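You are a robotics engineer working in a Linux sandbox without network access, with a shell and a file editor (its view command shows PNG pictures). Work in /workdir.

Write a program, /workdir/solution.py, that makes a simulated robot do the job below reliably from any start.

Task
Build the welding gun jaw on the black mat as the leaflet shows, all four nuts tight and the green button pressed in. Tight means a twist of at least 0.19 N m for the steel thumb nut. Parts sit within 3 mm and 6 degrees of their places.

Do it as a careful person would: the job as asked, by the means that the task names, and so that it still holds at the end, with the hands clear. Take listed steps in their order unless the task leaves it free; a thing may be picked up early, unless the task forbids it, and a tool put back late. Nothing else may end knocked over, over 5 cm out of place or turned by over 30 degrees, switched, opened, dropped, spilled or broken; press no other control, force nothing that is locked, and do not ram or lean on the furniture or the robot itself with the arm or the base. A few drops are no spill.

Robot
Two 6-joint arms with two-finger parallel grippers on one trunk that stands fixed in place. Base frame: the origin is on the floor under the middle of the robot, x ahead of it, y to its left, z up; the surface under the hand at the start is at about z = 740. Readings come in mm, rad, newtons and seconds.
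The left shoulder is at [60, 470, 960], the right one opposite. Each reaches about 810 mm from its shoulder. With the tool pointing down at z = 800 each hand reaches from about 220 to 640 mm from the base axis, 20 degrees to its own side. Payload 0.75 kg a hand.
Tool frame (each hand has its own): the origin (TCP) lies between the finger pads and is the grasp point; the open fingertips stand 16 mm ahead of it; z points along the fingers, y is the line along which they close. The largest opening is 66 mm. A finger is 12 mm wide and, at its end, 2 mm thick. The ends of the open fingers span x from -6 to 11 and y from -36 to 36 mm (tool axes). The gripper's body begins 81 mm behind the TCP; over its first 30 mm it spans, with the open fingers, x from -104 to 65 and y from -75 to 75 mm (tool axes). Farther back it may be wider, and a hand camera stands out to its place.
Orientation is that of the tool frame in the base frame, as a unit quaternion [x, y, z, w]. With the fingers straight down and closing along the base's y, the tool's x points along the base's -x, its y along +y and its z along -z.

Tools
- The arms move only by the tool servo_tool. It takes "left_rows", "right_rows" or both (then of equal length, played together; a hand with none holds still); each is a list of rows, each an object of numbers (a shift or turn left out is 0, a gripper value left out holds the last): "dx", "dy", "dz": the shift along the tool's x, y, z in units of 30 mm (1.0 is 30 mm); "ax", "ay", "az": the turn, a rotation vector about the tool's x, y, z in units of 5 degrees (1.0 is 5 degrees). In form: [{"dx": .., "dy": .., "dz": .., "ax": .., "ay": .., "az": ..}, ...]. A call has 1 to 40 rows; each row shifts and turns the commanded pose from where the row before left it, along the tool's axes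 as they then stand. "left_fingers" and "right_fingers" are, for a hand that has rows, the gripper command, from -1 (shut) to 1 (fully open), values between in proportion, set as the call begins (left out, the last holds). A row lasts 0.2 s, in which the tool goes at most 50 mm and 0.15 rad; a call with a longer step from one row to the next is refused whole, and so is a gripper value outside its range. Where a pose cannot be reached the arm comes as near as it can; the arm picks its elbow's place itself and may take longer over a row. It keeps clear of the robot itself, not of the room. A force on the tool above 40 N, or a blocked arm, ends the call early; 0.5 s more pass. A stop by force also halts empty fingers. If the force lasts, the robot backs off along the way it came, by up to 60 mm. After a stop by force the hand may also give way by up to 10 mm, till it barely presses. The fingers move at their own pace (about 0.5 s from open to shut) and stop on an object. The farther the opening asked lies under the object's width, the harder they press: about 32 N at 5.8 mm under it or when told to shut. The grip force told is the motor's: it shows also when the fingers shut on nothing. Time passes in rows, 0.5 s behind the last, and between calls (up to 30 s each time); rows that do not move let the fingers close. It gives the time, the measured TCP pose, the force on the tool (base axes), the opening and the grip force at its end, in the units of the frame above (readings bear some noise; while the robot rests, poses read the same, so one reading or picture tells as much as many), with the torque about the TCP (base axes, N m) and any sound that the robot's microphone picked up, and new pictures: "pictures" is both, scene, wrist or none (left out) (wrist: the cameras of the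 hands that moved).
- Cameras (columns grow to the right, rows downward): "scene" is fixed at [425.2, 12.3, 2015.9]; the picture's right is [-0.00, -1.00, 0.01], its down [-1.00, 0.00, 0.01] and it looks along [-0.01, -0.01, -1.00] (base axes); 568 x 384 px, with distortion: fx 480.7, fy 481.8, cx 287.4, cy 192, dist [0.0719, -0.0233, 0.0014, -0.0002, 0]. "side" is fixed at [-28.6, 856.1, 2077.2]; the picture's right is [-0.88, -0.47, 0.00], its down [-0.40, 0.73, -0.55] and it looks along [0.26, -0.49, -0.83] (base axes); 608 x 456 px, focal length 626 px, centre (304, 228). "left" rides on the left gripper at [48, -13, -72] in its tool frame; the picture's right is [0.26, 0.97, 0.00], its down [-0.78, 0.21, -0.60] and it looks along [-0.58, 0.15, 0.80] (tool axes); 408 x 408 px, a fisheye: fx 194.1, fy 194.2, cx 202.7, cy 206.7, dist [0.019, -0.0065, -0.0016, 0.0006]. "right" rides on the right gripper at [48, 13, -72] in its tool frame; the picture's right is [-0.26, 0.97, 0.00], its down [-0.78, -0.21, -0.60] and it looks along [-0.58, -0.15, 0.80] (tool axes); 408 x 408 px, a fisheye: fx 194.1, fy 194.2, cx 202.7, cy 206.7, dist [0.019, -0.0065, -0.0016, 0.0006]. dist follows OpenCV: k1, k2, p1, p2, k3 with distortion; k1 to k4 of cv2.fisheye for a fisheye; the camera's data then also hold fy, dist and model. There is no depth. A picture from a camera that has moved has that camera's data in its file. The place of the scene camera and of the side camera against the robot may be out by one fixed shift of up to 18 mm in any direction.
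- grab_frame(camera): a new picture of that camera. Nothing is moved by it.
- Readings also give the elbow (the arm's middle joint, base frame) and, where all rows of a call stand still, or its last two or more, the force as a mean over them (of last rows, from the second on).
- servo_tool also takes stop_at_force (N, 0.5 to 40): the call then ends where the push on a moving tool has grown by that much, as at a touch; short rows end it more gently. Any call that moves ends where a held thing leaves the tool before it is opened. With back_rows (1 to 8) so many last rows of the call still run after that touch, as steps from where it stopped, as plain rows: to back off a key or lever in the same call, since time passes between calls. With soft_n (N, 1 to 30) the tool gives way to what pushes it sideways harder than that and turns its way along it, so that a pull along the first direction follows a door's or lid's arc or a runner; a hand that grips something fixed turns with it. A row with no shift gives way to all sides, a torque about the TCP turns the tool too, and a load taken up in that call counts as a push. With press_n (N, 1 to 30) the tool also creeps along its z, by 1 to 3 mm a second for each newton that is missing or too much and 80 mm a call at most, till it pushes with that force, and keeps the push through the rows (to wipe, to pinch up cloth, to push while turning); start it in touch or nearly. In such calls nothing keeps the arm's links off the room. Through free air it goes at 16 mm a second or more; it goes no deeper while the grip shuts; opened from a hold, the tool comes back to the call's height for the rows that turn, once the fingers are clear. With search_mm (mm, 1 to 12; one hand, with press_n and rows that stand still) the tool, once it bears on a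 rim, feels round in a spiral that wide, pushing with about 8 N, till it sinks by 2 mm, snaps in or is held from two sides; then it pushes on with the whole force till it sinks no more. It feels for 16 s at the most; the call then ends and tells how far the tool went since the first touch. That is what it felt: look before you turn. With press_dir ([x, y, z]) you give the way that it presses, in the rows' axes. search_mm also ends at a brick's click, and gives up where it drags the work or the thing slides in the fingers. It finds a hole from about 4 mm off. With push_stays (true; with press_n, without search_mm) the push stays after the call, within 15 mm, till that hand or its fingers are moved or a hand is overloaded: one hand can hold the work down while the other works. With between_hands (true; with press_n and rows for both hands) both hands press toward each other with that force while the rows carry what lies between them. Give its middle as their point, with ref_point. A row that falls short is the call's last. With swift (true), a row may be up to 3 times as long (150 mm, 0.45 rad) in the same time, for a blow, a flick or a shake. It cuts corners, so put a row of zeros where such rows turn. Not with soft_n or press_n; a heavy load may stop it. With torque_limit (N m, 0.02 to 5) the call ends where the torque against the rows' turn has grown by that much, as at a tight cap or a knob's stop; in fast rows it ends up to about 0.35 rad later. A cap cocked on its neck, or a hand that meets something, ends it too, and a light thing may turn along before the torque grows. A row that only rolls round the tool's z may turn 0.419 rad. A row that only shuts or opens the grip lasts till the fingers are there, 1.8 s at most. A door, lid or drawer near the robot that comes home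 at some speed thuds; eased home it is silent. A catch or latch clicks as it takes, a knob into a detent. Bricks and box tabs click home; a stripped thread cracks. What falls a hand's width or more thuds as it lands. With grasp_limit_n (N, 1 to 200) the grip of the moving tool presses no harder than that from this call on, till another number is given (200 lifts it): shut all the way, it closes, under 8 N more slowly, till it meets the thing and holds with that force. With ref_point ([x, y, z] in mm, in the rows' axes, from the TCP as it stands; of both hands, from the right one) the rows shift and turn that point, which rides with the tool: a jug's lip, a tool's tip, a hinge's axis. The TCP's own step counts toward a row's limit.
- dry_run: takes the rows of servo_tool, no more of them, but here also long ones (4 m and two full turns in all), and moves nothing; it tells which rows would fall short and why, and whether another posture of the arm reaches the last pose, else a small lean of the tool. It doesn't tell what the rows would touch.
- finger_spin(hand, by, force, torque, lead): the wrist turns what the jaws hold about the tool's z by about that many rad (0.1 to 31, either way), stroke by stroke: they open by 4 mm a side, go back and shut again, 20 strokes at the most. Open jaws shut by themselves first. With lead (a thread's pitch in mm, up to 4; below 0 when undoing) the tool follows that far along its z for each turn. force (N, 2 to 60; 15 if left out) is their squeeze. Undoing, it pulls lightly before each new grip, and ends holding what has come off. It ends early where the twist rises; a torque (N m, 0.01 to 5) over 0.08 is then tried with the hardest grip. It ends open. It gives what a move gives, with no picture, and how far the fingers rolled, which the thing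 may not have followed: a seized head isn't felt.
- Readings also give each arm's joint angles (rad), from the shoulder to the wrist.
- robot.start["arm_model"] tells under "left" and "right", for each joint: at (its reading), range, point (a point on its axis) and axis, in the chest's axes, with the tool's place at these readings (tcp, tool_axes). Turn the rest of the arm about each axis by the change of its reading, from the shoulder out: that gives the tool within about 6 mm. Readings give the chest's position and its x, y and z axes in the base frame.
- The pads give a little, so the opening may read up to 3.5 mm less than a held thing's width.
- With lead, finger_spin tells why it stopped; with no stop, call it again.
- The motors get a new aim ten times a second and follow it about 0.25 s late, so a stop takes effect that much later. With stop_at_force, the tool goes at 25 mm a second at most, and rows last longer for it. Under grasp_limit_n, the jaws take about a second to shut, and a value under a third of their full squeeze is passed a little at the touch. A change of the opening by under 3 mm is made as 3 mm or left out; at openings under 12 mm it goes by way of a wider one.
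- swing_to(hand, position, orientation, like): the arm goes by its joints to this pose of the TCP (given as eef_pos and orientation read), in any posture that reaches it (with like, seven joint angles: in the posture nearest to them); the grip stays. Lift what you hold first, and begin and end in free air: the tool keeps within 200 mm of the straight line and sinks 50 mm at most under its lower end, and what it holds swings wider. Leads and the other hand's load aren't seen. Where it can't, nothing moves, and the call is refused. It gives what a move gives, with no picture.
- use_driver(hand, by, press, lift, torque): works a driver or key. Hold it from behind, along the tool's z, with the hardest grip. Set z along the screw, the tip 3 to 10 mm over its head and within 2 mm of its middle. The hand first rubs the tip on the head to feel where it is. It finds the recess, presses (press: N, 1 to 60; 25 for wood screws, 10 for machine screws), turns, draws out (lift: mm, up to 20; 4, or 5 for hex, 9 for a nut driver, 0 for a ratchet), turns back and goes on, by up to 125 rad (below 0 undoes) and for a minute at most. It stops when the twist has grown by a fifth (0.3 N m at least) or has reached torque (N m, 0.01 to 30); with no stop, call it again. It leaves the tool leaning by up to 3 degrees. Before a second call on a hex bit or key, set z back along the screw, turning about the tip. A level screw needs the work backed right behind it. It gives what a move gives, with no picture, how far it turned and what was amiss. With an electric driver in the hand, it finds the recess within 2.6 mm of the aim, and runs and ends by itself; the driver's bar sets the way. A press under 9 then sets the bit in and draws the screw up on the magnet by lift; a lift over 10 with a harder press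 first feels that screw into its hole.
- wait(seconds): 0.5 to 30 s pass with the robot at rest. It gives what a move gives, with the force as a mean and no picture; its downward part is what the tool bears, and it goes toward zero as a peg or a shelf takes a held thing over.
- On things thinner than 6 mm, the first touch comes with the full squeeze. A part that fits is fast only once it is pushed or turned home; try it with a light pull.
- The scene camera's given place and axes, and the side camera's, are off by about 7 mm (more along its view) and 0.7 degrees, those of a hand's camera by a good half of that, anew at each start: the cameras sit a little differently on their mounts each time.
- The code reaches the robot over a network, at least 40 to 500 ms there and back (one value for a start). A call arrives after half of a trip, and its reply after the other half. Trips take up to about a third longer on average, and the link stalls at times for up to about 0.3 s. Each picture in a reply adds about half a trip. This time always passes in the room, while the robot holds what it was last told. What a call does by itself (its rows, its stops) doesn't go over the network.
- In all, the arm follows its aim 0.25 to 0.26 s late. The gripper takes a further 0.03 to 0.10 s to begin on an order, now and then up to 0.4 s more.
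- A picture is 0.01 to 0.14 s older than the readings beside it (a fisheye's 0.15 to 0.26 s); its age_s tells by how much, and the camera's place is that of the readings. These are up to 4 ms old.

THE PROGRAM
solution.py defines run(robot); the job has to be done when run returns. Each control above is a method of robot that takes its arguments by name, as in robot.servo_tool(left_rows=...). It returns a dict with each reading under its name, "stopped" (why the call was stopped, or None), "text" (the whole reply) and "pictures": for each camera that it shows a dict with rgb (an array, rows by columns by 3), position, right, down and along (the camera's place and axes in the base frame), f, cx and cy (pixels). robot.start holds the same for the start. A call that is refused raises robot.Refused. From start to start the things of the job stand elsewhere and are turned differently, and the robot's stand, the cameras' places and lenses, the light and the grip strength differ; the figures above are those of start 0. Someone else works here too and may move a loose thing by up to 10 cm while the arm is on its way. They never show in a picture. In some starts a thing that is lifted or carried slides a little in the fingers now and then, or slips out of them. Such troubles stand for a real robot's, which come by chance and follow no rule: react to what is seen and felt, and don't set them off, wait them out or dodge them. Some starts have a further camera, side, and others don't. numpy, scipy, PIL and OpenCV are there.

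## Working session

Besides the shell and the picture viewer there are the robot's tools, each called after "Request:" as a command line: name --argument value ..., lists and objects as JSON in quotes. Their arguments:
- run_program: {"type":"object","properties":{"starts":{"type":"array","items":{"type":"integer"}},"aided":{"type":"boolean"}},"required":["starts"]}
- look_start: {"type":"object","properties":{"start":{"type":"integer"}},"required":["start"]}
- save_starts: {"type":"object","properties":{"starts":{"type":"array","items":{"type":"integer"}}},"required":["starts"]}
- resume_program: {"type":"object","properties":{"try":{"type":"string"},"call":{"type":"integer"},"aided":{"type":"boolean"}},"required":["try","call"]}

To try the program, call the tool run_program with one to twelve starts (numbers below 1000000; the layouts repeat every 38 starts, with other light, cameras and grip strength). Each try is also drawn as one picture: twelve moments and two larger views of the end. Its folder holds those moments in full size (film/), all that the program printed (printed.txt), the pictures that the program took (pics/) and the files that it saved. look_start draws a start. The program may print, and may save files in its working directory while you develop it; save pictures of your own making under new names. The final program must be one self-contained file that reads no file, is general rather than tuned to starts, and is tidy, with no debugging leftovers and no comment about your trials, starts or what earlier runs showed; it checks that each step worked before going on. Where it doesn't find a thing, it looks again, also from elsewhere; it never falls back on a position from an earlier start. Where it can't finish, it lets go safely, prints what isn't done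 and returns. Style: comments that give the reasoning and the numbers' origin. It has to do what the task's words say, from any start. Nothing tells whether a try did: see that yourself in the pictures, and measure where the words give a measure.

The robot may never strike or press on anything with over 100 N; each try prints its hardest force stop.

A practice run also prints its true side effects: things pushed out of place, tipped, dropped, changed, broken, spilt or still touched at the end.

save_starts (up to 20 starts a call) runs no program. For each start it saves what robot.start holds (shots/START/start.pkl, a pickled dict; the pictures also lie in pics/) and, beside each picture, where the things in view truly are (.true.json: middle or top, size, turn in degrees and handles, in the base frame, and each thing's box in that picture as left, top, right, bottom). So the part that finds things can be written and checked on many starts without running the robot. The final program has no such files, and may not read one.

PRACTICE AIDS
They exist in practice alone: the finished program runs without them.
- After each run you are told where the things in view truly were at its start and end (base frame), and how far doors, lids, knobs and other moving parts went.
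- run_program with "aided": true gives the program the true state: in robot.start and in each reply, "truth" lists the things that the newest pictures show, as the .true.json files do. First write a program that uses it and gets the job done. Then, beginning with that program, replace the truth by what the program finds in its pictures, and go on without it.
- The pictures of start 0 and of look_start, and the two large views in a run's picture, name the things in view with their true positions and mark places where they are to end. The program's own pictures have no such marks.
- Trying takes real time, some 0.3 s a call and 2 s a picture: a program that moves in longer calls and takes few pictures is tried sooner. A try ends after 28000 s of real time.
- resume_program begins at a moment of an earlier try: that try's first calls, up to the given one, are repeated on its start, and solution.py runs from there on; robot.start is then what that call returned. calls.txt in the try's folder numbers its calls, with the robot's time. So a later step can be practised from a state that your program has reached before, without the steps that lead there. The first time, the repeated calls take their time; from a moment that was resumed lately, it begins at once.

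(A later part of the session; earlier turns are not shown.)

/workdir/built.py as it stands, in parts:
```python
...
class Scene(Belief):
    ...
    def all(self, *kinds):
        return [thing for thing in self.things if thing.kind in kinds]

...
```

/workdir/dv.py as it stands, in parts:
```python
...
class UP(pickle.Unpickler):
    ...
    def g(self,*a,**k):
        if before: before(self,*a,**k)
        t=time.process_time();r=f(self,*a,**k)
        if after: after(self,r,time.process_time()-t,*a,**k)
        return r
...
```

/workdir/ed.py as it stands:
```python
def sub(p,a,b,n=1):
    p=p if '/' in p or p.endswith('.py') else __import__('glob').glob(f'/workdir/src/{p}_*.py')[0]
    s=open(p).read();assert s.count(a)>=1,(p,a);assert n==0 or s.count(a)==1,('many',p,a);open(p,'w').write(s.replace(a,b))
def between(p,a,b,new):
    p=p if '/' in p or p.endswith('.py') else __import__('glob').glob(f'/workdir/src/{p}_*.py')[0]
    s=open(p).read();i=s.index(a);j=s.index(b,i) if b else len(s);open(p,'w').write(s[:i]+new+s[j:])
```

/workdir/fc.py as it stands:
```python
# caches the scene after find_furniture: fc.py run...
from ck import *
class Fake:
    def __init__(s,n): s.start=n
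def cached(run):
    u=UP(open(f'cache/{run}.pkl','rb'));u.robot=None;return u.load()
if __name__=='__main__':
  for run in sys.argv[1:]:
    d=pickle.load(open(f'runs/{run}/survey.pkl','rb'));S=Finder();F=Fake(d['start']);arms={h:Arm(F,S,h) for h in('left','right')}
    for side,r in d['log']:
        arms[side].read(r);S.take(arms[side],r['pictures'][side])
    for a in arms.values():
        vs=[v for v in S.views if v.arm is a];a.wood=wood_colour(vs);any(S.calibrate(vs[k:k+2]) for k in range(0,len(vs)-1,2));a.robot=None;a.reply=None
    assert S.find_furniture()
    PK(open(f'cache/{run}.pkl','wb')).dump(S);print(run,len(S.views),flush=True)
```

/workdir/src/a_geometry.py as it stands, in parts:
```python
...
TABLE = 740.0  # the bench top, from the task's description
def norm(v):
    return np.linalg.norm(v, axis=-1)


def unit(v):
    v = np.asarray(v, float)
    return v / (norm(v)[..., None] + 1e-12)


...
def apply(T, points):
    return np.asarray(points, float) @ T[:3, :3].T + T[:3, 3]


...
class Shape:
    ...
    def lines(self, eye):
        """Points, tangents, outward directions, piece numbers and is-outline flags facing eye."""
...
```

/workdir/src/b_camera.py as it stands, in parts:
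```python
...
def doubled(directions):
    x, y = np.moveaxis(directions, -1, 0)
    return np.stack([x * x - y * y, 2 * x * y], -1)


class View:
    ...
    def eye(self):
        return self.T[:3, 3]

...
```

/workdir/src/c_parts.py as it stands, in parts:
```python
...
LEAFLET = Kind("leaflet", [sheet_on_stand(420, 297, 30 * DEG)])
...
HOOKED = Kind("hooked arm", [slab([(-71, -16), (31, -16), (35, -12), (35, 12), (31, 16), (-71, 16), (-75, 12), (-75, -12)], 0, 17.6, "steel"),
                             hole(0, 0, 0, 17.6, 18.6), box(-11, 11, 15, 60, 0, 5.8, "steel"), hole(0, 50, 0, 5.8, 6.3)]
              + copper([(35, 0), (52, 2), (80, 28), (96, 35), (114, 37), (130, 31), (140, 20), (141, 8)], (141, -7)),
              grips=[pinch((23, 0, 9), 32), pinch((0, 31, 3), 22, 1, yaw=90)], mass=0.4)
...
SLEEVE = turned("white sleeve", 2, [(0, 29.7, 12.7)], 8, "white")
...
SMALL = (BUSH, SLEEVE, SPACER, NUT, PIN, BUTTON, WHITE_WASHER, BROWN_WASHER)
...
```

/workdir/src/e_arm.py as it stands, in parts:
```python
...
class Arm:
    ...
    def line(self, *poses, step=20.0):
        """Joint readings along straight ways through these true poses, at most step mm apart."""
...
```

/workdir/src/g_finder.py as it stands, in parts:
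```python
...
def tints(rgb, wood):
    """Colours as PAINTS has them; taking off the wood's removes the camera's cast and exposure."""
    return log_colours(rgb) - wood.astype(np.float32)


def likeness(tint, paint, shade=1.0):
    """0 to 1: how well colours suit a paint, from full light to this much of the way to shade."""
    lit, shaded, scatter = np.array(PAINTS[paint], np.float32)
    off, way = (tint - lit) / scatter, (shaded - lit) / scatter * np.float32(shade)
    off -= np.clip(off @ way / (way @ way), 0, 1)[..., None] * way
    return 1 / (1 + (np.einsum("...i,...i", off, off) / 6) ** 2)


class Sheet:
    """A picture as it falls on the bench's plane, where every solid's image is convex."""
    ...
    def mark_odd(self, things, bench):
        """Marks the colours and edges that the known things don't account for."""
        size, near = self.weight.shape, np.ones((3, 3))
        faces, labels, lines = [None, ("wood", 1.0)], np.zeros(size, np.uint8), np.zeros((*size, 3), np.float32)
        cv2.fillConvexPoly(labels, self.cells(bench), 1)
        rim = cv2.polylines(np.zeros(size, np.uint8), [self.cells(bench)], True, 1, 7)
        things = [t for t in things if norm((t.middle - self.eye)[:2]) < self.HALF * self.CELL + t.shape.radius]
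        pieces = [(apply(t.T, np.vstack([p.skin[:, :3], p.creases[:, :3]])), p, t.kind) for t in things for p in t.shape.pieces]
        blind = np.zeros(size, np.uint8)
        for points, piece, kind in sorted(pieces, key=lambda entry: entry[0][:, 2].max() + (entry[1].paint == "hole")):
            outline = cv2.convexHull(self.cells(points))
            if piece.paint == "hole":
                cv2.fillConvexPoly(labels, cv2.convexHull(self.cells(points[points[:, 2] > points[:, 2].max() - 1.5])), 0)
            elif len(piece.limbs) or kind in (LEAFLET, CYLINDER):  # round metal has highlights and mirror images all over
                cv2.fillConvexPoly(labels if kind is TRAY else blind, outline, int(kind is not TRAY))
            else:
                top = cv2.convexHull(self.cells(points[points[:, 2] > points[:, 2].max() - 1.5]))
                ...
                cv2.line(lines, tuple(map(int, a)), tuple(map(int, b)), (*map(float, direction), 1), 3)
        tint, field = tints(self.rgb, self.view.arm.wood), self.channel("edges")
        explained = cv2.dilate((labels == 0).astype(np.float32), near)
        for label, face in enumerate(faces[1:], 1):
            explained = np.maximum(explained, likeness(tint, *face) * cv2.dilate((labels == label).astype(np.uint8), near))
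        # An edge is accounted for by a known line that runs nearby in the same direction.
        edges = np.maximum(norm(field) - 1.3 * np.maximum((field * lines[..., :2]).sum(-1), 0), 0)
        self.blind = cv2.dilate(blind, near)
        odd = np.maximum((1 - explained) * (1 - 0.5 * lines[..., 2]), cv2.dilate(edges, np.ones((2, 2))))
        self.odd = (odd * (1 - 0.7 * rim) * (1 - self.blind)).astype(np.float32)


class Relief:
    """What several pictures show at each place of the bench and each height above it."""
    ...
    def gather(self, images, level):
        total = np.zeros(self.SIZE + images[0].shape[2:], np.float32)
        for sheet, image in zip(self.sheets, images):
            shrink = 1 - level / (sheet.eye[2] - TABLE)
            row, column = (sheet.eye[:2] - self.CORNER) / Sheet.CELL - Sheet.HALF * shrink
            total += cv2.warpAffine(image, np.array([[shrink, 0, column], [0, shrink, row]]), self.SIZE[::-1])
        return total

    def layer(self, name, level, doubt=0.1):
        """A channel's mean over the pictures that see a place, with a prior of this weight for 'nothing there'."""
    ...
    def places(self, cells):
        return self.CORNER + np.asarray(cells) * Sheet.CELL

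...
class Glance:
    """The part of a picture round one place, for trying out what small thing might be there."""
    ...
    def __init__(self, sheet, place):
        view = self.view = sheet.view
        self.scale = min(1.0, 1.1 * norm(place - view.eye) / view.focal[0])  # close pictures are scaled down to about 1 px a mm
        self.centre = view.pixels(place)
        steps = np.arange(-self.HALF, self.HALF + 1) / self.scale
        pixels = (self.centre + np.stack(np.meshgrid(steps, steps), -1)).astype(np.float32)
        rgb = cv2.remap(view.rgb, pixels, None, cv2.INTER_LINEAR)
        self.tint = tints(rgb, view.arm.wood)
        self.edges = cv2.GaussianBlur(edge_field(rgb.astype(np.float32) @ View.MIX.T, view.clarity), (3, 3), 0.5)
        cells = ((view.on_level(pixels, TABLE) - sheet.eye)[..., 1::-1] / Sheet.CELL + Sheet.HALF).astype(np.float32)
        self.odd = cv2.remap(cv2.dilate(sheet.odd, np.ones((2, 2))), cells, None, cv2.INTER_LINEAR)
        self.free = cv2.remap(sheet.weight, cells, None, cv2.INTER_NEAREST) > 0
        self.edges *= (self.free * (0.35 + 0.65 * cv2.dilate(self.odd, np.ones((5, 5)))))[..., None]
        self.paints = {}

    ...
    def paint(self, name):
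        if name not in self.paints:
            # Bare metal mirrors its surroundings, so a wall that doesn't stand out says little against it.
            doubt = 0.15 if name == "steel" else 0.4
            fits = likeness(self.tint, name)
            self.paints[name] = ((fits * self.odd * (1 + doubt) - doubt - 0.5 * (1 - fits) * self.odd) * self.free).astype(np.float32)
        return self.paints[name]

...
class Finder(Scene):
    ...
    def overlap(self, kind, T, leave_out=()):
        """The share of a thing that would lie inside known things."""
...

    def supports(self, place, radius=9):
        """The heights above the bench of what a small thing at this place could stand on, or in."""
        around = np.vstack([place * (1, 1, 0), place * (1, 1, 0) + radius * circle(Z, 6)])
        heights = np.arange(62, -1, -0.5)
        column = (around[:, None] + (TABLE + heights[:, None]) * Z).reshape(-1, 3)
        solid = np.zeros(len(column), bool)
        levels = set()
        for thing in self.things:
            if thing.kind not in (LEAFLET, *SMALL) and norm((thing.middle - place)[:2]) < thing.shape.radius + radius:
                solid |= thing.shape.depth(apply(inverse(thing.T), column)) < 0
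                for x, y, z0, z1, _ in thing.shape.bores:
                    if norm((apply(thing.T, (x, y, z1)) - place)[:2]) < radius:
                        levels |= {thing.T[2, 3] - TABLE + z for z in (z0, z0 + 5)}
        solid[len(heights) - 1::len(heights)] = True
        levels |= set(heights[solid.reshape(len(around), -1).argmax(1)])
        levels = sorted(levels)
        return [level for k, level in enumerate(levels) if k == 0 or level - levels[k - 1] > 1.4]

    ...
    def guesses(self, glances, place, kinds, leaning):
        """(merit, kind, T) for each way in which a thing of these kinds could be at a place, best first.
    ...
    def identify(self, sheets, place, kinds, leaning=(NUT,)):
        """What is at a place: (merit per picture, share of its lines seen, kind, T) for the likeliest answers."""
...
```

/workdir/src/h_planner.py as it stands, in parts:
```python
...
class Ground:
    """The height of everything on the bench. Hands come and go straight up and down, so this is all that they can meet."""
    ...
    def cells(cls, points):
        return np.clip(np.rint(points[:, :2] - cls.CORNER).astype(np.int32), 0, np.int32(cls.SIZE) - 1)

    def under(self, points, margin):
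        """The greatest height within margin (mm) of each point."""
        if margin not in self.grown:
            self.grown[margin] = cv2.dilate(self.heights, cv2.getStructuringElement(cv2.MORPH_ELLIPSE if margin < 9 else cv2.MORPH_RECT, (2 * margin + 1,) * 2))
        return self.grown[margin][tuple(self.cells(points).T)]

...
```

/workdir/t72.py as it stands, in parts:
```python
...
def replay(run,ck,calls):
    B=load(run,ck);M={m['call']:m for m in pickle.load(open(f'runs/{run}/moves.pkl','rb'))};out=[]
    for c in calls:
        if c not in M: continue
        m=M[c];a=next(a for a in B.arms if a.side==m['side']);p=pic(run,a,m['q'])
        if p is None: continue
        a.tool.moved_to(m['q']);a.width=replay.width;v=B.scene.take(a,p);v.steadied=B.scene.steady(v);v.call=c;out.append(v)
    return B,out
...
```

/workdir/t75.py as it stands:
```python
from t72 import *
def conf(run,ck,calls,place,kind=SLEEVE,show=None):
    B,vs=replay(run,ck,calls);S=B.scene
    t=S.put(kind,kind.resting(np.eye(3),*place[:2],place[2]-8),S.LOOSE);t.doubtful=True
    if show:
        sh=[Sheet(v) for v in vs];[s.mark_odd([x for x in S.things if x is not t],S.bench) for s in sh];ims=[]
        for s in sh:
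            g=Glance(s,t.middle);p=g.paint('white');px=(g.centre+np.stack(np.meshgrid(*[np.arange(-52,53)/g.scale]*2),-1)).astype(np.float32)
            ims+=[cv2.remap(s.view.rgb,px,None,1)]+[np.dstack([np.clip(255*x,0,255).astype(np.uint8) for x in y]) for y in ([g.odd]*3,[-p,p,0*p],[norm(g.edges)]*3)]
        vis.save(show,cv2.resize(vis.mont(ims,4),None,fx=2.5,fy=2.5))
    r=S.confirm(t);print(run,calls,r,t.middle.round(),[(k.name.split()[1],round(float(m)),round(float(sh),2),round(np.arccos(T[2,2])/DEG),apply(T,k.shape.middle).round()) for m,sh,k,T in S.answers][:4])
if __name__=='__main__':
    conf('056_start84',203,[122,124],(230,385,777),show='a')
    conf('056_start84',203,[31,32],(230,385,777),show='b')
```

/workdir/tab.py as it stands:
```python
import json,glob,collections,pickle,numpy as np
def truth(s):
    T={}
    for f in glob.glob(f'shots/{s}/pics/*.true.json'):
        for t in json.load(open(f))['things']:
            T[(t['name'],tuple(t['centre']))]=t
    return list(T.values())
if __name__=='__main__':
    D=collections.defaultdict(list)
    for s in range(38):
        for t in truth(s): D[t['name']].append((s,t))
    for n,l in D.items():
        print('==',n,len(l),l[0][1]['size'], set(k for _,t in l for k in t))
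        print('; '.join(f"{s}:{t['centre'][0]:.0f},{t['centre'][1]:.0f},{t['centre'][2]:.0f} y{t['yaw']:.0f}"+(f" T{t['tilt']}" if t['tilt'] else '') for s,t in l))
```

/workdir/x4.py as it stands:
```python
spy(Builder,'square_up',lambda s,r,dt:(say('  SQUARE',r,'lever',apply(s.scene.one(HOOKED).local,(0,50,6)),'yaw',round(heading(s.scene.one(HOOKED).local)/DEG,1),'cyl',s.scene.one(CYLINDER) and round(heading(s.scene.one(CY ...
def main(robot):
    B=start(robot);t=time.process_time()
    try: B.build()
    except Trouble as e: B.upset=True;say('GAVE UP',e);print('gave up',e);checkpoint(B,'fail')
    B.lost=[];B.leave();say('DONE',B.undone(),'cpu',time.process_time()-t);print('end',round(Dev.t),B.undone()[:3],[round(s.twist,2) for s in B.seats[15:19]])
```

```bash
cd /workdir; sed -n 228,243p src/g_finder.py; cat t72.py; cat t71.py; cat crop.py; cat src/b_camera.py
```

```text
        skin, slant = apply(T, shape.skin[:, :3]), (shape.skin[:, 3:] * unit(eye - shape.skin[:, :3])).sum(1)
        points = np.vstack([lines["points"], skin])
        shown = np.r_[np.ones(len(lines["points"]), bool), slant > 0.25] & ~shape.hides(apply(inverse(T), points), eye)
        if others:
            shown[shown] = view.sees(points[shown], others)
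        lines, facing = some(lines, shown[:len(lines["points"])]), shown[len(lines["points"]):]
        per_mm = self.scale * view.focal[0] / norm(eye - shape.middle)
        _, normals, _ = view.across(lines["points"], lines["tangents"])
        lengths = 2.5 * per_mm * norm(np.cross(lines["tangents"], unit(lines["points"] - view.eye)))
        middle = apply(T, shape.middle)
        moves = (self.spot(middle + shifts) - self.spot(middle))[:, None]
        total = (((View.sample(self.edges, self.spot(lines["points"]) + moves) * doubled(normals)).sum(-1) - 0.14) * lengths).sum(1)
        if facing.any():
            area = cv2.contourArea(cv2.convexHull(self.spot(skin).astype(np.float32))) * facing.sum() / (slant > 0.25).sum()
            total += 0.13 * area * View.sample(self.paint(shape.paint[0]), self.spot(skin[facing]) + moves) @ (slant[facing] / slant[facing].sum())
        return total
from t71 import *
def replay(run,ck,calls):
    B=load(run,ck);M={m['call']:m for m in pickle.load(open(f'runs/{run}/moves.pkl','rb'))};out=[]
    for c in calls:
        if c not in M: continue
        m=M[c];a=next(a for a in B.arms if a.side==m['side']);p=pic(run,a,m['q'])
        if p is None: continue
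        a.tool.moved_to(m['q']);a.width=replay.width;v=B.scene.take(a,p);v.steadied=B.scene.steady(v);v.call=c;out.append(v)
    return B,out
replay.width=66
if __name__=='__main__':
    B,vs=replay('056_start98',271,[284,285,286,290,291,292,293,294])
    for v in vs: print(v.call,np.round(shades(B,v)),B.sheathed(v))
    for run in ('047_start19','047_start37','056_start100','056_start110'):
        c=int(re.search(r'\[(\d+) \d+s\] SEAT 11 ',open(f'runs/{run}/log.txt').read())[1]);B=load(run,c);p=pic(run,B.busy);print(run,c,p['file'],B.busy.width,B.busy.T[:3,3].round(),B.seats[10].thing.middle.round())
from ck import *
import json
_J={}
def pic(run,arm,q=None):
    if run not in _J: _J[run]=[(f,json.load(open(f))) for f in sorted(glob.glob(f'runs/{run}/pics/*_[lr]*t.json'))]
    T=arm.tool.chain(arm.q if q is None else q)[0]@arm.lens_box
    d,f,c=min(((norm(T[:3,3]-c['position'])+100*norm(T[:3,0]-c['right']),f,c) for f,c in _J[run]),key=lambda e:e[0])
    if d>2: return None
    return dict(c,rgb=cv2.imread(f[:-5]+'.png')[...,::-1].copy(),file=f)
def shades(B,view):
    foot=apply(B.base.T,(*STUDS['C'],0));others=[(t.shape,t.T) for t in B.scene.all(CYLINDER)]
    side=3.7*np.array([rot(Z*turn*DEG)@unit((view.eye-foot)*(1,1,0)) for turn in (-30,0,30)])
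    out=[]
    for heights in (np.arange(24,34),np.arange(43,53)):
        points=(foot+side+heights[:,None,None]*Z).reshape(-1,3)
        points=points[view.sees(points,others)]
        out.append(View.sample(view.rgb.mean(2,dtype=np.float32),view.pixels(points)[None]).mean() if len(points)>9 else np.nan)
    return out
if __name__=='__main__':
  for run in sorted(os.path.basename(d) for d in glob.glob('runs/056_*')+glob.glob('runs/047_*')):
    L=open(f'runs/{run}/log.txt').read();line=run
    for seat in (10,11):
        m=re.search(r'\[(\d+) \d+s\] SEAT %d '%seat,L)
        if not m: continue
        c=int(m[1]);B=load(run,c);p=pic(run,B.busy)
        if p is None: continue
        v=B.scene.take(B.busy,p);lo,hi=shades(B,v);line+=f'  | {"absent" if seat==10 else "present"} {lo:.0f} {hi:.0f} {lo/hi:.2f}'
    print(line,flush=True)
import sys,json,glob,cv2,numpy as np,vis
# crop.py run x y z [maxcall] [n] [half]
run=sys.argv[1];P=np.array(list(map(float,sys.argv[2:5])));mc=int(sys.argv[5]) if len(sys.argv)>5 else 9999;N=int(sys.argv[6]) if len(sys.argv)>6 else 12;H=int(sys.argv[7]) if len(sys.argv)>7 else 70
c0=int(sys.argv[8]) if len(sys.argv)>8 else 0
out=[]
for f in sorted(glob.glob(f'runs/{run}/pics/*.json')):
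    n=f.split('/')[-1][:-5]
    if 'scene' in n or 'side' in n or not c0<=int(n.split('_')[0])<=mc: continue
    c=json.load(open(f));d=P-c['position'];q=np.array([d@c['right'],d@c['down'],d@c['along']])
    th=np.arctan2(np.hypot(q[0],q[1]),q[2])
    px=np.array([c['cx'],c['cy']])+c['f']*th*q[:2]/np.hypot(q[0],q[1])
    if 15<px[0]<393 and 15<px[1]<330: out.append((np.linalg.norm(d),n,px))
out=sorted(sorted(out,key=lambda e:e[0])[:N],key=lambda e:e[1]);ims=[]
for d,n,px in out:
    im=cv2.imread(f'runs/{run}/pics/{n}.png')[...,::-1];im=cv2.copyMakeBorder(im,H,H,H,H,0);x,y=np.rint(px).astype(int)
    im=cv2.resize(im[y:y+2*H,x:x+2*H],(280,280),interpolation=cv2.INTER_CUBIC).copy();cv2.putText(im,f'{n[:5]} {d:.0f}',(4,16),0,.5,(255,255,0),2);ims.append(im)
vis.save('a',vis.mont(ims,4))


# ----------------------------------------------------------------------------------------------
# Pictures
# ----------------------------------------------------------------------------------------------
def some(table, keep):
    return {name: column[keep] for name, column in table.items()}


def log_colours(rgb):
    logs = np.log(rgb.astype(np.float32) + 8)
    return logs @ np.array([[1, -1, 0], [0, -1, 1], [1 / 3] * 3], np.float32).T


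def edge_field(tones, clarity):
    """Clarity times (cos, sin) of twice the edge's direction at each pixel, thinned to the edge's middle."""
    gx, gy = (cv2.Sobel(tones, cv2.CV_32F, dx, 1 - dx, ksize=3) / 8 for dx in (1, 0))
    xx, yy, xy = (gx * gx).sum(-1), (gy * gy).sum(-1), (gx * gy).sum(-1)
    power = xx + yy + 1e-6
    weight = clarity(np.sqrt(power)) / cv2.dilate(power, np.ones((3, 3)))
    return np.stack([(xx - yy) * weight, 2 * xy * weight], -1).astype(np.float32)


def doubled(directions):
    x, y = np.moveaxis(directions, -1, 0)
    return np.stack([x * x - y * y, 2 * x * y], -1)


class View:
    """A picture with its lens and its pose T (columns: right, down, along)."""
    # Brightness and two colour differences; colour counts double, since shadows hardly change it.
    MIX = np.array([[0.33, 0.34, 0.33], [1.0, 0.0, -1.0], [-0.6, 1.2, -0.6]], np.float32)

    def __init__(self, picture):
        self.rgb = np.asarray(picture["rgb"])
        self.told = pose(picture["position"], self.nearest_rotation(picture))
        self.frame = None  # the filter's estimate of the pose, once there is one
        self.used = set()  # the things whose edges in this picture the filter has had
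        self.focal = np.array([picture["f"], picture.get("fy", picture["f"])])
        self.centre = np.array([picture["cx"], picture["cy"]])
        self.fisheye = picture.get("model") == "fisheye"
        self.dist = np.asarray(picture.get("dist", np.zeros(5)), float)
        self.screens = []  # (shape, pose in the camera's frame, margin) of the camera's own gripper
        self.tones = self.rgb.astype(np.float32) @ self.MIX.T
        # Most of a picture is even, so its usual slope is the grain that an edge has to stand out of.
        middle = cv2.blur(self.tones[40:200, 100:300], (3, 1))
        self.grain = float(np.percentile(norm(middle[2:] - middle[:-2]) / 2, 40))

    @staticmethod
    def nearest_rotation(picture):
        u, _, vt = np.linalg.svd(np.array([picture["right"], picture["down"], picture["along"]], float).T)
        return u @ vt

    @property
    def T(self):
        return self.told if self.frame is None else self.frame.T

    @property
    def eye(self):
        return self.T[:3, 3]

    def pixels(self, points):
        T = self.T
        q = (points - T[:3, 3]) @ T[:3, :3]
        k = self.dist
        if self.fisheye:
            r = np.hypot(q[..., 0], q[..., 1]) + 1e-9
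            t = np.minimum(np.arctan2(r, q[..., 2]), 1.5)
            t2 = t * t
            xy = q[..., :2] * (t * (1 + t2 * (k[0] + t2 * (k[1] + t2 * (k[2] + t2 * k[3])))) / r)[..., None]
        else:
            x, y = (np.clip(q[..., i] / np.maximum(q[..., 2], 1), -1.2, 1.2) for i in (0, 1))
            r2 = x * x + y * y
            s = 1 + r2 * (k[0] + r2 * (k[1] + r2 * k[4]))
            xy = np.stack([x * s + 2 * k[2] * x * y + k[3] * (r2 + 2 * x * x),
                           y * s + k[2] * (r2 + 2 * y * y) + 2 * k[3] * x * y], -1)
        return xy * self.focal + self.centre

    def rays(self, pixels):
        xy, k = (np.asarray(pixels, float) - self.centre) / self.focal, self.dist
        if self.fisheye:
            r = t = norm(xy) + 1e-9
            for _ in range(5):
                t2 = t * t
                t = r / (1 + t2 * (k[0] + t2 * (k[1] + t2 * (k[2] + t2 * k[3]))))
            q = np.concatenate([xy * (np.sin(t) / r)[..., None], np.cos(t)[..., None]], -1)
        else:
            bare = xy
            for _ in range(5):
                r2 = (bare ** 2).sum(-1, keepdims=True)
                bare = xy / (1 + r2 * (k[0] + r2 * (k[1] + r2 * k[4])))
            q = unit(np.concatenate([bare, np.ones_like(bare[..., :1])], -1))
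        return q @ self.T[:3, :3].T

    def on_level(self, pixels, z):
        rays = self.rays(pixels)
        return self.eye + rays * ((z - self.eye[2]) / np.minimum(rays[..., 2], -0.02))[..., None]

    def inside(self, pixels, border=3):
        height, width = self.rgb.shape[:2]
        ok = ((pixels > border) & (pixels < (width - 1 - border, height - 1 - border))).all(-1)
        if self.fisheye:  # the lens's image circle ends 62 degrees off its axis
            ok &= norm((pixels - self.centre) / self.focal) < 1.07 - border / self.focal[0]
        return ok

    def sees(self, points, others=()):
        """Which points are in the picture and not behind the gripper or one of others (shape, pose)."""
        ok = self.inside(self.pixels(points))
        screens = [(shape, self.T @ T, margin) for shape, T, margin in self.screens]
        for shape, T, margin in screens + [(shape, T, -0.35) for shape, T in others]:
            if ok.any():
                back = inverse(T)
                ok[ok] = ~shape.hides(apply(back, points[ok]), apply(back, self.eye), margin)
        return ok

    def lines_of(self, shape, T):
        """The lines of a shape at pose T that face this camera, in the base frame."""
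        lines = shape.lines(apply(inverse(T), self.eye))
        lines.update(points=apply(T, lines["points"]), tangents=lines["tangents"] @ T[:3, :3].T, outward=lines["outward"] @ T[:3, :3].T)
        return some(lines, lines["facing"] & (norm(np.cross(lines["tangents"], unit(lines["points"] - self.eye))) > 0.2))

    def across(self, points, tangents):
        """Pixels, their lines' normals in the picture, and px along that normal per mm of shift."""
        at = self.pixels(points)
        slopes = (self.pixels(points[:, None] + 0.05 * np.eye(3)) - at[:, None]) / 0.05
        run = unit(np.einsum("nij,ni->nj", slopes, tangents))
        normals = run[:, ::-1] * (1, -1)
        return at, normals, np.einsum("nij,nj->ni", slopes, normals)

    @staticmethod
    def sample(image, pixels):
        flat = pixels.reshape(-1, 2).astype(np.float32)
        count = len(flat)
        flat = np.vstack([flat, np.zeros((-count % 256, 2), np.float32)]).reshape(-1, 256, 2)
        if not count:
            return np.zeros(pixels.shape[:-1] + image.shape[2:], image.dtype)
        values = cv2.remap(image, flat, None, cv2.INTER_LINEAR, borderMode=cv2.BORDER_REPLICATE)
        return values.reshape(-1, *image.shape[2:])[:count].reshape(pixels.shape[:-1] + image.shape[2:])

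    def edges_near(self, at, normals, reach, most=3):
        """Offsets (px) and clarity (0 to 1) of the clearest edges that cross each normal within reach."""
        steps = np.arange(-2 * int(reach) - 4, 2 * int(reach) + 5) / 2
        spots = at[:, None] + steps[:, None] * normals[:, None]
        run = normals[:, None, ::-1] * (1, -1)
        profile = sum(self.sample(self.tones, spots + k * run) for k in (-1, 0, 1)) / 3
        slope = norm(profile[:, 3:] - profile[:, :-3]) / 1.5
        steps = (steps[3:] + steps[:-3]) / 2
        before, here, after = slope[:, :-2], slope[:, 1:-1], slope[:, 2:]
        peaks = np.where((here >= before) & (here > after), here, 0)
        exact = steps[1:-1] + 0.25 * (before - after) / np.minimum(before - 2 * here + after, -1e-6)
        order = np.argsort(-peaks, 1)[:, :most]
        return np.take_along_axis(exact, order, 1), self.clarity(np.take_along_axis(peaks, order, 1))

    def clarity(self, slope):
        return np.clip((slope - 1.0 - 1.8 * self.grain) / (7 + 2 * self.grain), 0, 1)
```

View /workdir/v/a.png

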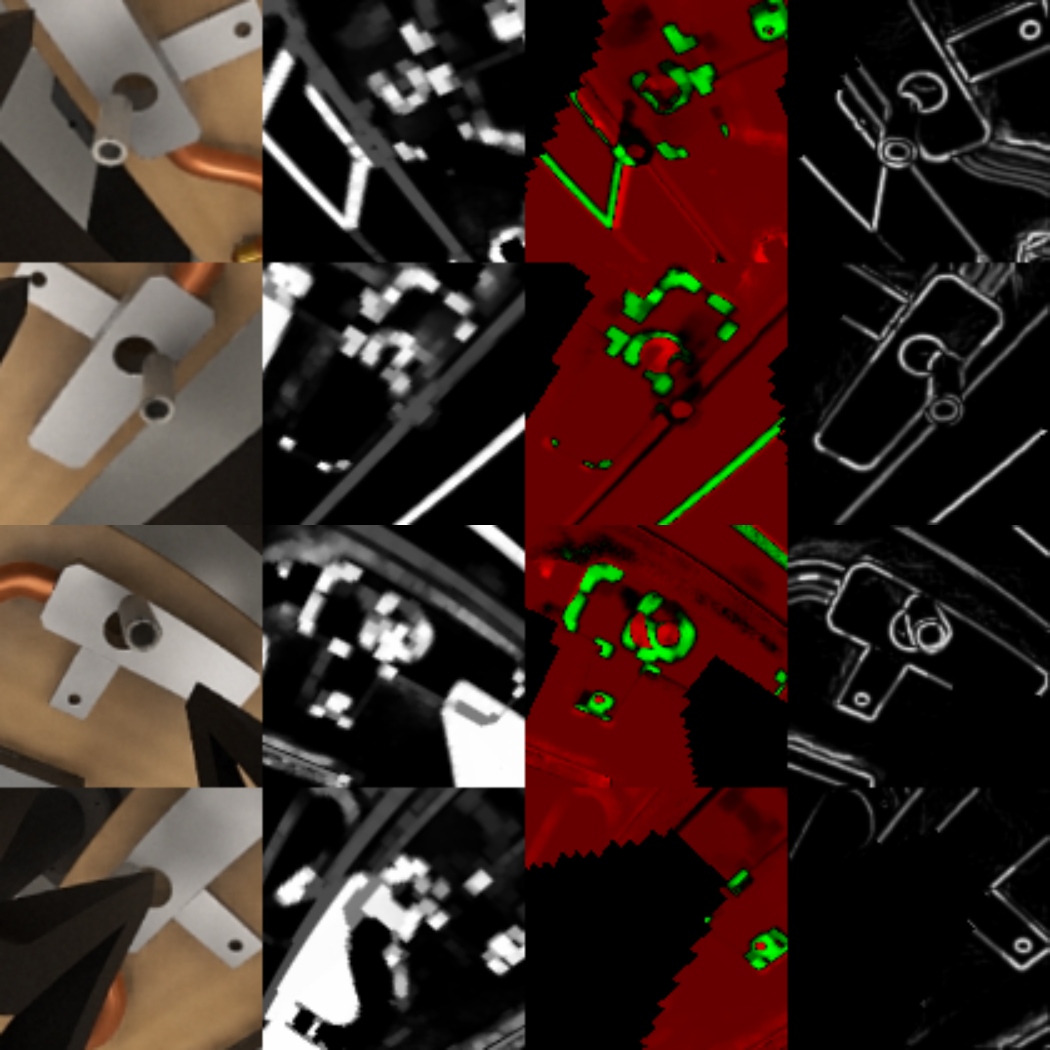

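```bash
cd /workdir; cp -r src src_bak11; cat > p7.py <<'E'
from ed import *
sub('g','''        rim = cv2.polylines(np.zeros(size, np.uint8), [self.cells(bench)], True, 1, 7)
''','''        rim = cv2.polylines(np.zeros(size, np.uint8), [self.cells(bench)], True, 1, 7)
        for a, b in zip(self.cells(bench), np.roll(self.cells(bench), 1, 0)):
            cv2.line(lines, tuple(map(int, a)), tuple(map(int, b)), (*map(float, doubled(unit((b - a)[::-1] * (1.0, -1)))), 0), 7)
''')
sub('g','''        odd = np.maximum((1 - explained) * (1 - 0.5 * lines[..., 2]), cv2.dilate(edges, np.ones((2, 2))))
        self.odd = (odd * (1 - 0.7 * rim) * (1 - self.blind)).astype(np.float32)
''','''        odd = np.maximum((1 - explained) * (1 - 0.5 * lines[..., 2]) * (1 - 0.7 * rim), cv2.dilate(edges, np.ones((2, 2))))
        self.odd = (odd * (1 - self.blind)).astype(np.float32)
        # Before bare metal, or whatever lies beyond the bench, white need not stand out by its colour.
        self.pale = rim | self.blind | np.isin(labels, [0] + [label for label, face in enumerate(faces) if face and face[0] == "steel"])
''')
sub('g','''        self.free = cv2.remap(sheet.weight, cells, None, cv2.INTER_NEAREST) > 0
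''','''        self.free, self.pale = (cv2.remap(image, cells, None, cv2.INTER_NEAREST) > 0 for image in (sheet.weight, sheet.pale))
''')
sub('g','''            doubt = 0.15 if name == "steel" else 0.4
            fits = likeness(self.tint, name)
''','''            fits = likeness(self.tint, name)
            doubt = 0.15 if name == "steel" else 0.4 * (1 - fits * self.pale * (name == "white"))
''')
E
python3 p7.py; cat ck.py | head -40; cat mk.py; python3 mk.py dv.py x4.py; python3 t75.py
```

```text
"""from ck import * ; B=load('013_start20',call) : offline access to a checkpoint with the present sources"""
import glob,os
os.environ.setdefault('OPENBLAS_NUM_THREADS','1')
exec(compile(''.join(open(f).read() for f in sorted(glob.glob('/workdir/src/*.py')))+open('/workdir/dv.py').read(),'all','exec'))
import sys as _s;Dev.log=_s.stdout
import vis
def load(run,call=None):
    fs=sorted(glob.glob(f'/workdir/runs/{run}/ck_{call or "*"}_*.pkl'),key=lambda f:int(f.split('ck_')[1].split('_')[0]))
    u=UP(open(fs[-1],'rb'));u.robot=None;B=u.load()[0];upgrade(B);return B
"""python3 mk.py exp_file  -> solution.py = src/* + exp_file"""
import glob,sys,runpy
src=''.join(open(f).read() for f in sorted(glob.glob('/workdir/src/*.py')))
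for f in sys.argv[1:]: src+='\n\n'+open(f).read()
open('/workdir/solution.py','w').write(src)
runpy.run_path('/workdir/solution.py')['run'];print('built')
built
[0 0s]   confirm white sleeve False [230. 385. 784.] [('washer', 8, 0.26, 72)] cpu0.8
056_start84 [122, 124] False [230. 385. 784.] [('washer', 8, 0.26, 72, array([235., 389., 777.]))]
[0 0s]   confirm white sleeve False [230. 385. 784.] [('nut', 19, 0.51, 157), ('washer', 6, 0.31, 37), ('washer', -3, 0.25, 0)] cpu0.5
056_start84 [31, 32] False [230. 385. 784.] [('nut', 19, 0.51, 157, array([226., 387., 757.])), ('washer', 6, 0.31, 37, array([229., 371., 760.])), ('washer', -3, 0.25, 0, array([232., 371., 748.]))]
```

```bash
cd /workdir; cat > t76.py <<'E'
from t75 import *
def dbg(run,ck,calls,place,kind=SLEEVE):
    B,vs=replay(run,ck,calls);S=B.scene;place=np.array(place,float)
    sh=[Sheet(v) for v in vs];[s.mark_odd(S.things,S.bench) for s in sh]
    gl=[Glance(s,place) for s in sh]
    print('supports',S.supports(place),'gate',[np.maximum(g.paint('white')[36:-36,36:-36],0).sum() for g in gl])
    for t in S.all(HOOKED): print(t.T[:3,3],t.T[:3,2])
    for m,k,T in S.guesses(gl,place,[kind],[kind])[:4]: print(round(m),apply(T,k.shape.middle).round(1),np.round(T[:3,2],2),S.overlap(k,T))
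    for m,sh_,k,T in S.identify(sh,place,[kind],[kind]): print('id',round(m),round(sh_,2),apply(T,k.shape.middle).round(1),np.round(T[:3,2],2))
if __name__=='__main__':
  dbg('056_start84',203,[122,124],(230,385,784));dbg('056_start84',203,[122,124],(225,384,773));dbg('056_start84',203,[31,32],(225,384,773))
E
python3 t76.py; grep -n "sleeve" runs/056_start84/log.txt | head -40
```

```text
supports [np.float64(-0.08881187231747845), np.float64(4.9111881276825216), np.float64(17.0)] gate [np.float32(251.52045), np.float32(184.75653)]
[229.66 385.02 739.91] [ 0. -0.  1.]
11 [221.  382.  771.8] [0. 0. 1.] 0.0
10 [228.5 376.  746.1] [1. 0. 0.] 0.775
9 [224.  376.  769.8] [-0.43  0.75  0.5 ] 0.0
8 [225.5 376.  772.9] [-0.46  0.26  0.85] 0.0
id 47 0.87 [219.3 382.8 773. ] [0.03 0.   1.  ]
id 16 0.49 [223.5 376.6 772.8] [-0.24  0.39  0.89]
id 4 0.37 [223.9 376.5 767.7] [-0.49  0.67  0.56]
supports [np.float64(-0.08881187231747845), np.float64(4.9111881276825216), np.float64(17.0)] gate [np.float32(258.8787), np.float32(217.75269)]
[229.66 385.02 739.91] [ 0. -0.  1.]
44 [219.  382.5 771.8] [0. 0. 1.] 0.0
12 [220.5 375.  772.9] [-0.26  0.46  0.85] 0.0
11 [223.5 375.  769.8] [-0.43  0.75  0.5 ] 0.0
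10 [229.5 375.  746.1] [1. 0. 0.] 0.8
id 52 0.85 [219.3 382.8 772.9] [0.03 0.   1.  ]
supports [np.float64(-0.08754396445579005), np.float64(4.91245603554421), np.float64(17.5)] gate [np.float32(337.66412), np.float32(0.0)]
[229.68 385.   739.91] [ 0. -0.  1.]
10 [222.  384.  772.4] [0. 0. 1.] 0.0
3 [226.5 393.  763.7] [1. 0. 0.] 0.0
-1 [226.5 390.  770.3] [0.87 0.   0.5 ] 0.0
-1 [225.  391.5 755.8] [0.26 0.46 0.85] 0.225
id 52 0.89 [219.5 382.4 774. ] [-0.01 -0.    1.  ]
id 12 0.64 [228.  392.7 761.6] [0.99 0.   0.15]
id 8 0.51 [224.9 389.5 769. ] [0.93 0.   0.37]
id 4 0.3 [224.9 391.3 755.9] [0.21 0.47 0.86]
1:[28 94s] [('plate', [454, 58, 774]), ('mat', [453, -6, 741]), ('tray', [451, 311, 753]), ('arm', [288, -6, 749]), ('arm', [252, 349, 749]), ('plate', [510, -336, 759]), ('strip', [262, -242, 755]), ('strip', [320, -252, 755]), ('cylinder', [384, -338, 754]), ('rack', [290, -247, 746]), ('leaflet', [678, 38, 869]), ('washer', [525, 387, 768]), ('washer', [526, 312, 769]), ('nut', [427, 492, 748]), ('button', [280, 166, 748]), ('washer', [527, 237, 768]), ('sleeve', [342, 138, 754]), ('spacer', [317, 172, 749]), ('nut', [241, 84, 748]), ('nut', [567, 442, 748]), ('nut', [551, 186, 748]), ('bush', [597, 297, 755]), ('washer', [472, 237, 768]), ('pin', [642, 419, 751])] LACK ['white sleeve']
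5:[30 133s]   SEARCH white sleeve None
8:[32 145s]   confirm white sleeve False [282. 386. 755.] [('pin', 16, 0.47, 141), ('pin', 16, 0.43, 60), ('pin', 14, 0.39, 83), ('pin', 11, 0.3, 70), ('nut', 8, 0.43, 62), ('nut', 4, 0.32, 63)] cpu1.0
11:[36 159s]   confirm white sleeve False [ 500. -316.  755.] [] cpu0.1
14:[40 174s]   confirm white sleeve False [416. 264. 763.] [('pin', 2, 0.41, 38), ('pin', 1, 0.26, 179), ('pin', 1, 0.49, 150)] cpu1.2
17:[44 190s]   confirm white sleeve False [ 550. -314.  755.] [] cpu1.1
20:[46 198s]   confirm white sleeve False [ 438. -272.  755.] [('pin', -3, 0.2, 81)] cpu0.9
23:[50 213s]   confirm white sleeve False [414. 338. 763.] [] cpu1.2
26:[54 232s]   confirm white sleeve False [ 274. -272.  763.] [('nut', 19, 0.41, 31), ('pin', 12, 0.41, 84), ('pin', 10, 0.59, 50), ('pin', 7, 0.47, 70), ('nut', 6, 0.29, 82)] cpu1.2
29:[56 244s]   confirm white sleeve False [286. 118. 763.] [('pin', 9, 0.51, 143), ('pin', 8, 0.48, 44), ('nut', 3, 0.31, 122)] cpu1.1
64:[95 401s]   confirm white sleeve False [ 492. -328.  773.] [] cpu0.2
67:[97 407s]   confirm white sleeve False [ 498. -346.  773.] [] cpu0.1
70:[99 413s]   confirm white sleeve False [ 526. -394.  755.] [] cpu0.2
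73:[101 422s]   confirm white sleeve False [ 280. -212.  755.] [('pin', 5, 0.31, 80), ('nut', 2, 0.3, 54), ('nut', 0, 0.32, 127)] cpu1.3
76:[103 431s]   confirm white sleeve False [ 464. -422.  755.] [] cpu0.7
79:[105 438s]   confirm white sleeve False [ 472. -390.  755.] [] cpu0.2
82:[107 448s]   confirm white sleeve False [282.  91. 777.] [] cpu0.7
85:[109 455s]   confirm white sleeve False [282.  61. 777.] [] cpu0.2
88:[111 461s]   confirm white sleeve False [283.  31. 777.] [('nut', 13, 0.3, 126), ('nut', 13, 0.4, 62), ('pin', 13, 0.45, 151), ('pin', 11, 0.95, 29), ('nut', 3, 0.31, 62)] cpu1.2
91:[113 469s]   confirm white sleeve False [283.   1. 777.] [('pin', 3, 0.31, 96)] cpu0.8
94:[118 495s]   confirm white sleeve False [229. 445. 777.] [] cpu0.7
97:[121 508s]   confirm white sleeve False [229. 415. 777.] [] cpu0.7
100:[124 521s]   confirm white sleeve False [230. 385. 777.] [('spacer', 14, 0.61, 1), ('nut', 13, 0.42, 28), ('nut', 11, 0.69, 73), ('pin', 8, 0.65, 29), ('nut', 8, 0.5, 179), ('pin', 2, 0.32, 151)] cpu1.2
103:[126 533s]   confirm white sleeve False [230. 360. 777.] [('nut', 12, 0.36, 66), ('nut', 11, 0.32, 116), ('pin', 9, 0.39, 85), ('pin', 9, 0.36, 81), ('nut', 6, 0.38, 59)] cpu0.8
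106:[130 548s]   confirm white sleeve False [ 538. -264.  755.] [] cpu1.2
109:[132 559s]   confirm white sleeve False [ 266. -192.  763.] [('pin', 1, 0.41, 35), ('washer', 0, 0.2, 57), ('washer', -7, 0.29, 37)] cpu1.0
112:[134 569s]   confirm white sleeve False [ 252. -210.  763.] [('nut', 3, 0.34, 82)] cpu1.3
115:[136 580s]   confirm white sleeve False [ 304. -224.  755.] [('spacer', 11, 0.58, 69), ('spacer', 10, 0.49, 90), ('nut', 7, 0.29, 55), ('washer', 4, 0.42, 53), ('nut', -5, 0.29, 126)] cpu1.4
118:[138 588s]   confirm white sleeve False [ 444. -298.  755.] [] cpu0.8
121:[140 596s]   confirm white sleeve False [ 482. -436.  755.] [] cpu0.9
148:[175 744s]   confirm white sleeve False [208. 386. 783.] [('pin', 5, 0.6, 30), ('pin', 5, 0.54, 137), ('nut', 3, 0.36, 68), ('nut', 2, 0.34, 147)] cpu1.0
151:[179 761s]   confirm white sleeve False [ 514. -352.  755.] [] cpu0.1
154:[181 769s]   confirm white sleeve False [ 296. -272.  755.] [('nut', 13, 0.42, 64), ('washer', 11, 0.49, 52), ('pin', 10, 0.4, 49), ('nut', 10, 0.46, 52), ('nut', 6, 0.31, 126), ('nut', 4, 0.31, 41)] cpu1.6
157:[183 778s]   confirm white sleeve False [ 450. -420.  773.] [] cpu0.5
160:[185 787s]   confirm white sleeve False [ 314. -138.  755.] [] cpu0.6
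163:[187 794s]   confirm white sleeve False [ 322. -202.  763.] [('pin', 5, 0.37, 87), ('pin', 5, 0.39, 72), ('pin', 4, 0.37, 148), ('pin', 4, 0.39, 62), ('nut', 1, 0.3, 123), ('nut', -12, 0.3, 57)] cpu0.8
166:[191 810s]   confirm white sleeve False [408. 394. 773.] [] cpu0.3
169:[195 826s]   confirm white sleeve False [ 306. -296.  763.] [('washer', -1, 0.37, 57)] cpu1.1
170:[195 826s]   TROUBLE the white sleeve was not found
198:[217 889s] SEAT 1 white sleeve wall 1153 cpu 110
```

View /workdir/v/a.png

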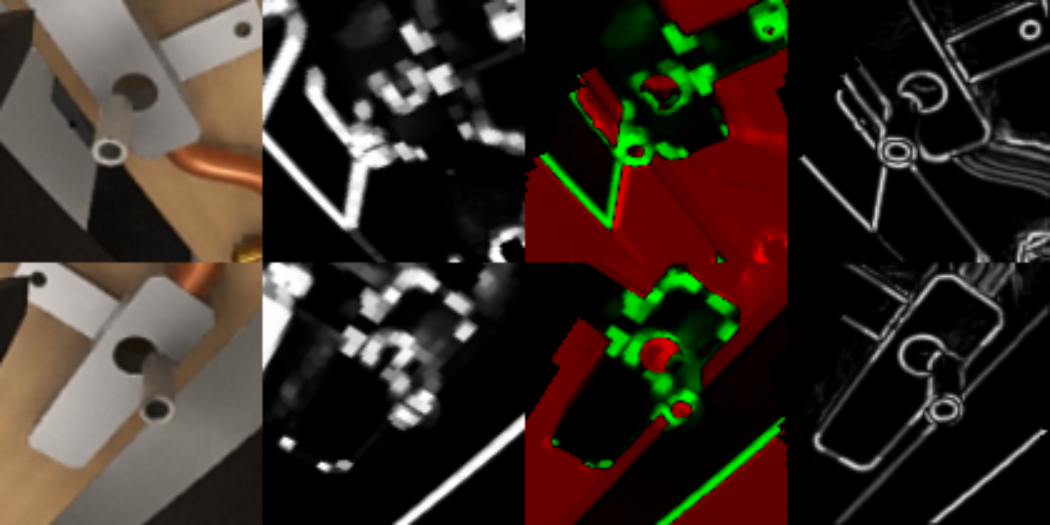

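```bash
cd /workdir; cat > t77.py <<'E'
from fc import *
import tab
def bores(sheet):
    light=tints(sheet.rgb,sheet.view.arm.wood)[...,2]
    bars=[np.ones((1,9)),np.ones((9,1)),np.eye(7),np.eye(7)[::-1]]
    rim=np.min([cv2.morphologyEx(light,cv2.MORPH_CLOSE,bar.astype(np.uint8)) for bar in bars],0)
    return cv2.GaussianBlur(np.clip(np.minimum(rim-light-0.1,rim+0.25)/0.4,0,1),(0,0),1.3)
def ev(run):
    S=cached(run);T=tab.truth(int(run.split('start')[1])%38);R=Relief(S.views);t=time.process_time()
    ims=[bores(s)*s.weight for s in R.sheets]
    ground=Ground([t for t in S.things if t.kind not in (*SMALL,LEAFLET)]);places=R.places(np.argwhere(np.ones(R.SIZE)));floor=ground.under(places,12).reshape(R.SIZE)-TABLE
    levels=(30,36,42,48,56)
    L=[R.gather(ims,l)/(R.layer('seen',l)+0.35)*(l<floor+36)*(floor<70) for l in levels]
    best,lv=np.max(L,0),np.argmax(L,0)
    best*=cv2.dilate(cv2.fillConvexPoly(np.zeros(R.SIZE,np.uint8),R.cells(S.bench),1),np.ones((3,3)))
    cells=np.argwhere((best>=cv2.dilate(best,np.ones((13,13))))&(best>0.02));cells=cells[np.argsort(-best[tuple(cells.T)])[:30]]
    P=R.places(cells);out=[]
    for x in T:
        if x['name']=='white insulating sleeve':
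            d=norm(P-x['centre'][:2]);k=d.argmin();out.append((np.round(x['centre']).astype(int).tolist(),(int(k),round(float(best[tuple(cells[k])]),2),round(d[k]),levels[lv[tuple(cells[k])]]) if d[k]<16 else None))
    print(run,out,np.round(best[tuple(cells[:8].T)],2),round(time.process_time()-t,1),flush=True)
if __name__=='__main__':
    for run in sys.argv[1:] or sorted(os.path.basename(f)[:-4] for f in glob.glob('cache/*.pkl')): ev(run)
E
python3 t77.py
```

```text
039_start24 [([301, 266, 773], (3, 0.59, 7, 48)), ([484, 271, 773], (5, 0.37, 11, 42))] [0.7  0.68 0.6  0.59 0.38 0.37 0.29 0.25] 0.2
040_start8 [([345, 139, 755], (6, 0.41, 3, 30)), ([225, 384, 773], (2, 0.49, 16, 36))] [0.6  0.59 0.49 0.49 0.47 0.46 0.41 0.39] 0.3
042_start0 [([719, 367, 755], None), ([351, 378, 773], (2, 0.58, 3, 48))] [0.84 0.61 0.58 0.5  0.39 0.38 0.35 0.32] 0.2
042_start16 [([441, 552, 755], (5, 0.38, 7, 30)), ([622, 483, 755], (4, 0.39, 7, 30))] [0.62 0.54 0.49 0.49 0.39 0.38 0.37 0.31] 0.2
042_start20 [([279, 286, 755], (4, 0.47, 4, 30)), ([299, 436, 755], (2, 0.5, 4, 30))] [0.76 0.72 0.5  0.49 0.47 0.35 0.34 0.33] 0.2
042_start30 [([393, 368, 755], (3, 0.44, 3, 30)), ([349, 248, 773], (2, 0.55, 4, 48))] [0.68 0.65 0.55 0.44 0.43 0.4  0.32 0.3 ] 0.2
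042_start31 [([571, 348, 755], (4, 0.35, 1, 30)), ([518, 211, 773], (1, 0.5, 2, 48))] [0.67 0.5  0.48 0.41 0.35 0.33 0.31 0.3 ] 0.2
042_start7 [([578, 377, 773], (3, 0.56, 6, 42)), ([511, 423, 773], (4, 0.54, 3, 48))] [0.74 0.74 0.68 0.56 0.54 0.41 0.4  0.37] 0.3
043_start33 [([252, 286, 763], None), ([389, 425, 755], (1, 0.57, 6, 30))] [0.59 0.57 0.54 0.45 0.39 0.37 0.28 0.27] 0.2
047_start1 [([248, 92, 755], (13, 0.24, 2, 30)), ([362, 170, 773], (3, 0.53, 2, 48))] [0.6  0.57 0.56 0.53 0.5  0.5  0.45 0.34] 0.2
047_start10 [([245, 130, 755], (5, 0.46, 4, 30)), ([299, 302, 761], (3, 0.58, 1, 36))] [0.65 0.64 0.61 0.58 0.52 0.46 0.39 0.34] 0.2
056_start100 [([301, 266, 773], (2, 0.63, 9, 48)), ([484, 271, 773], None)] [0.65 0.63 0.63 0.6  0.31 0.31 0.26 0.25] 0.2
056_start102 [([329, 349, 755], (1, 0.59, 4, 30)), ([206, 314, 755], (4, 0.48, 4, 30))] [0.62 0.59 0.53 0.5  0.48 0.46 0.41 0.35] 0.2
056_start103 [([312, 296, 746], None), ([651, 471, 755], (7, 0.26, 4, 30))] [0.75 0.66 0.54 0.5  0.47 0.45 0.27 0.26] 0.3
056_start110 [([718, 320, 755], None), ([432, 262, 755], (2, 0.46, 3, 30))] [0.69 0.58 0.46 0.44 0.39 0.36 0.35 0.33] 0.3
056_start111 [([567, 118, 755], (5, 0.36, 4, 30)), ([211, 181, 755], (11, 0.24, 1, 30))] [0.74 0.54 0.49 0.46 0.39 0.36 0.29 0.26] 0.2
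056_start84 [([345, 139, 755], (3, 0.59, 3, 30)), ([225, 384, 773], (6, 0.48, 9, 42))] [0.63 0.62 0.61 0.59 0.51 0.5  0.48 0.43] 0.2
056_start87 [([719, 424, 755], None), ([578, 493, 755], (20, 0.18, 8, 30))] [0.72 0.63 0.46 0.46 0.39 0.35 0.34 0.34] 0.2
056_start91 [([543, 254, 773], (1, 0.62, 1, 48)), ([631, 235, 755], (5, 0.44, 1, 30))] [0.63 0.62 0.52 0.51 0.46 0.44 0.44 0.41] 0.2
056_start93 [([265, 347, 755], (2, 0.46, 1, 30)), ([297, 317, 746], None)] [0.53 0.46 0.46 0.46 0.43 0.4  0.39 0.38] 0.2
056_start94 [([566, 224, 773], (2, 0.63, 6, 48)), ([428, 370, 773], (0, 0.67, 9, 48))] [0.67 0.65 0.63 0.5  0.48 0.47 0.42 0.37] 0.2
056_start98 [([551, 487, 755], (6, 0.31, 10, 30)), ([578, 417, 755], None)] [0.58 0.49 0.45 0.37 0.35 0.34 0.31 0.28] 0.3
```

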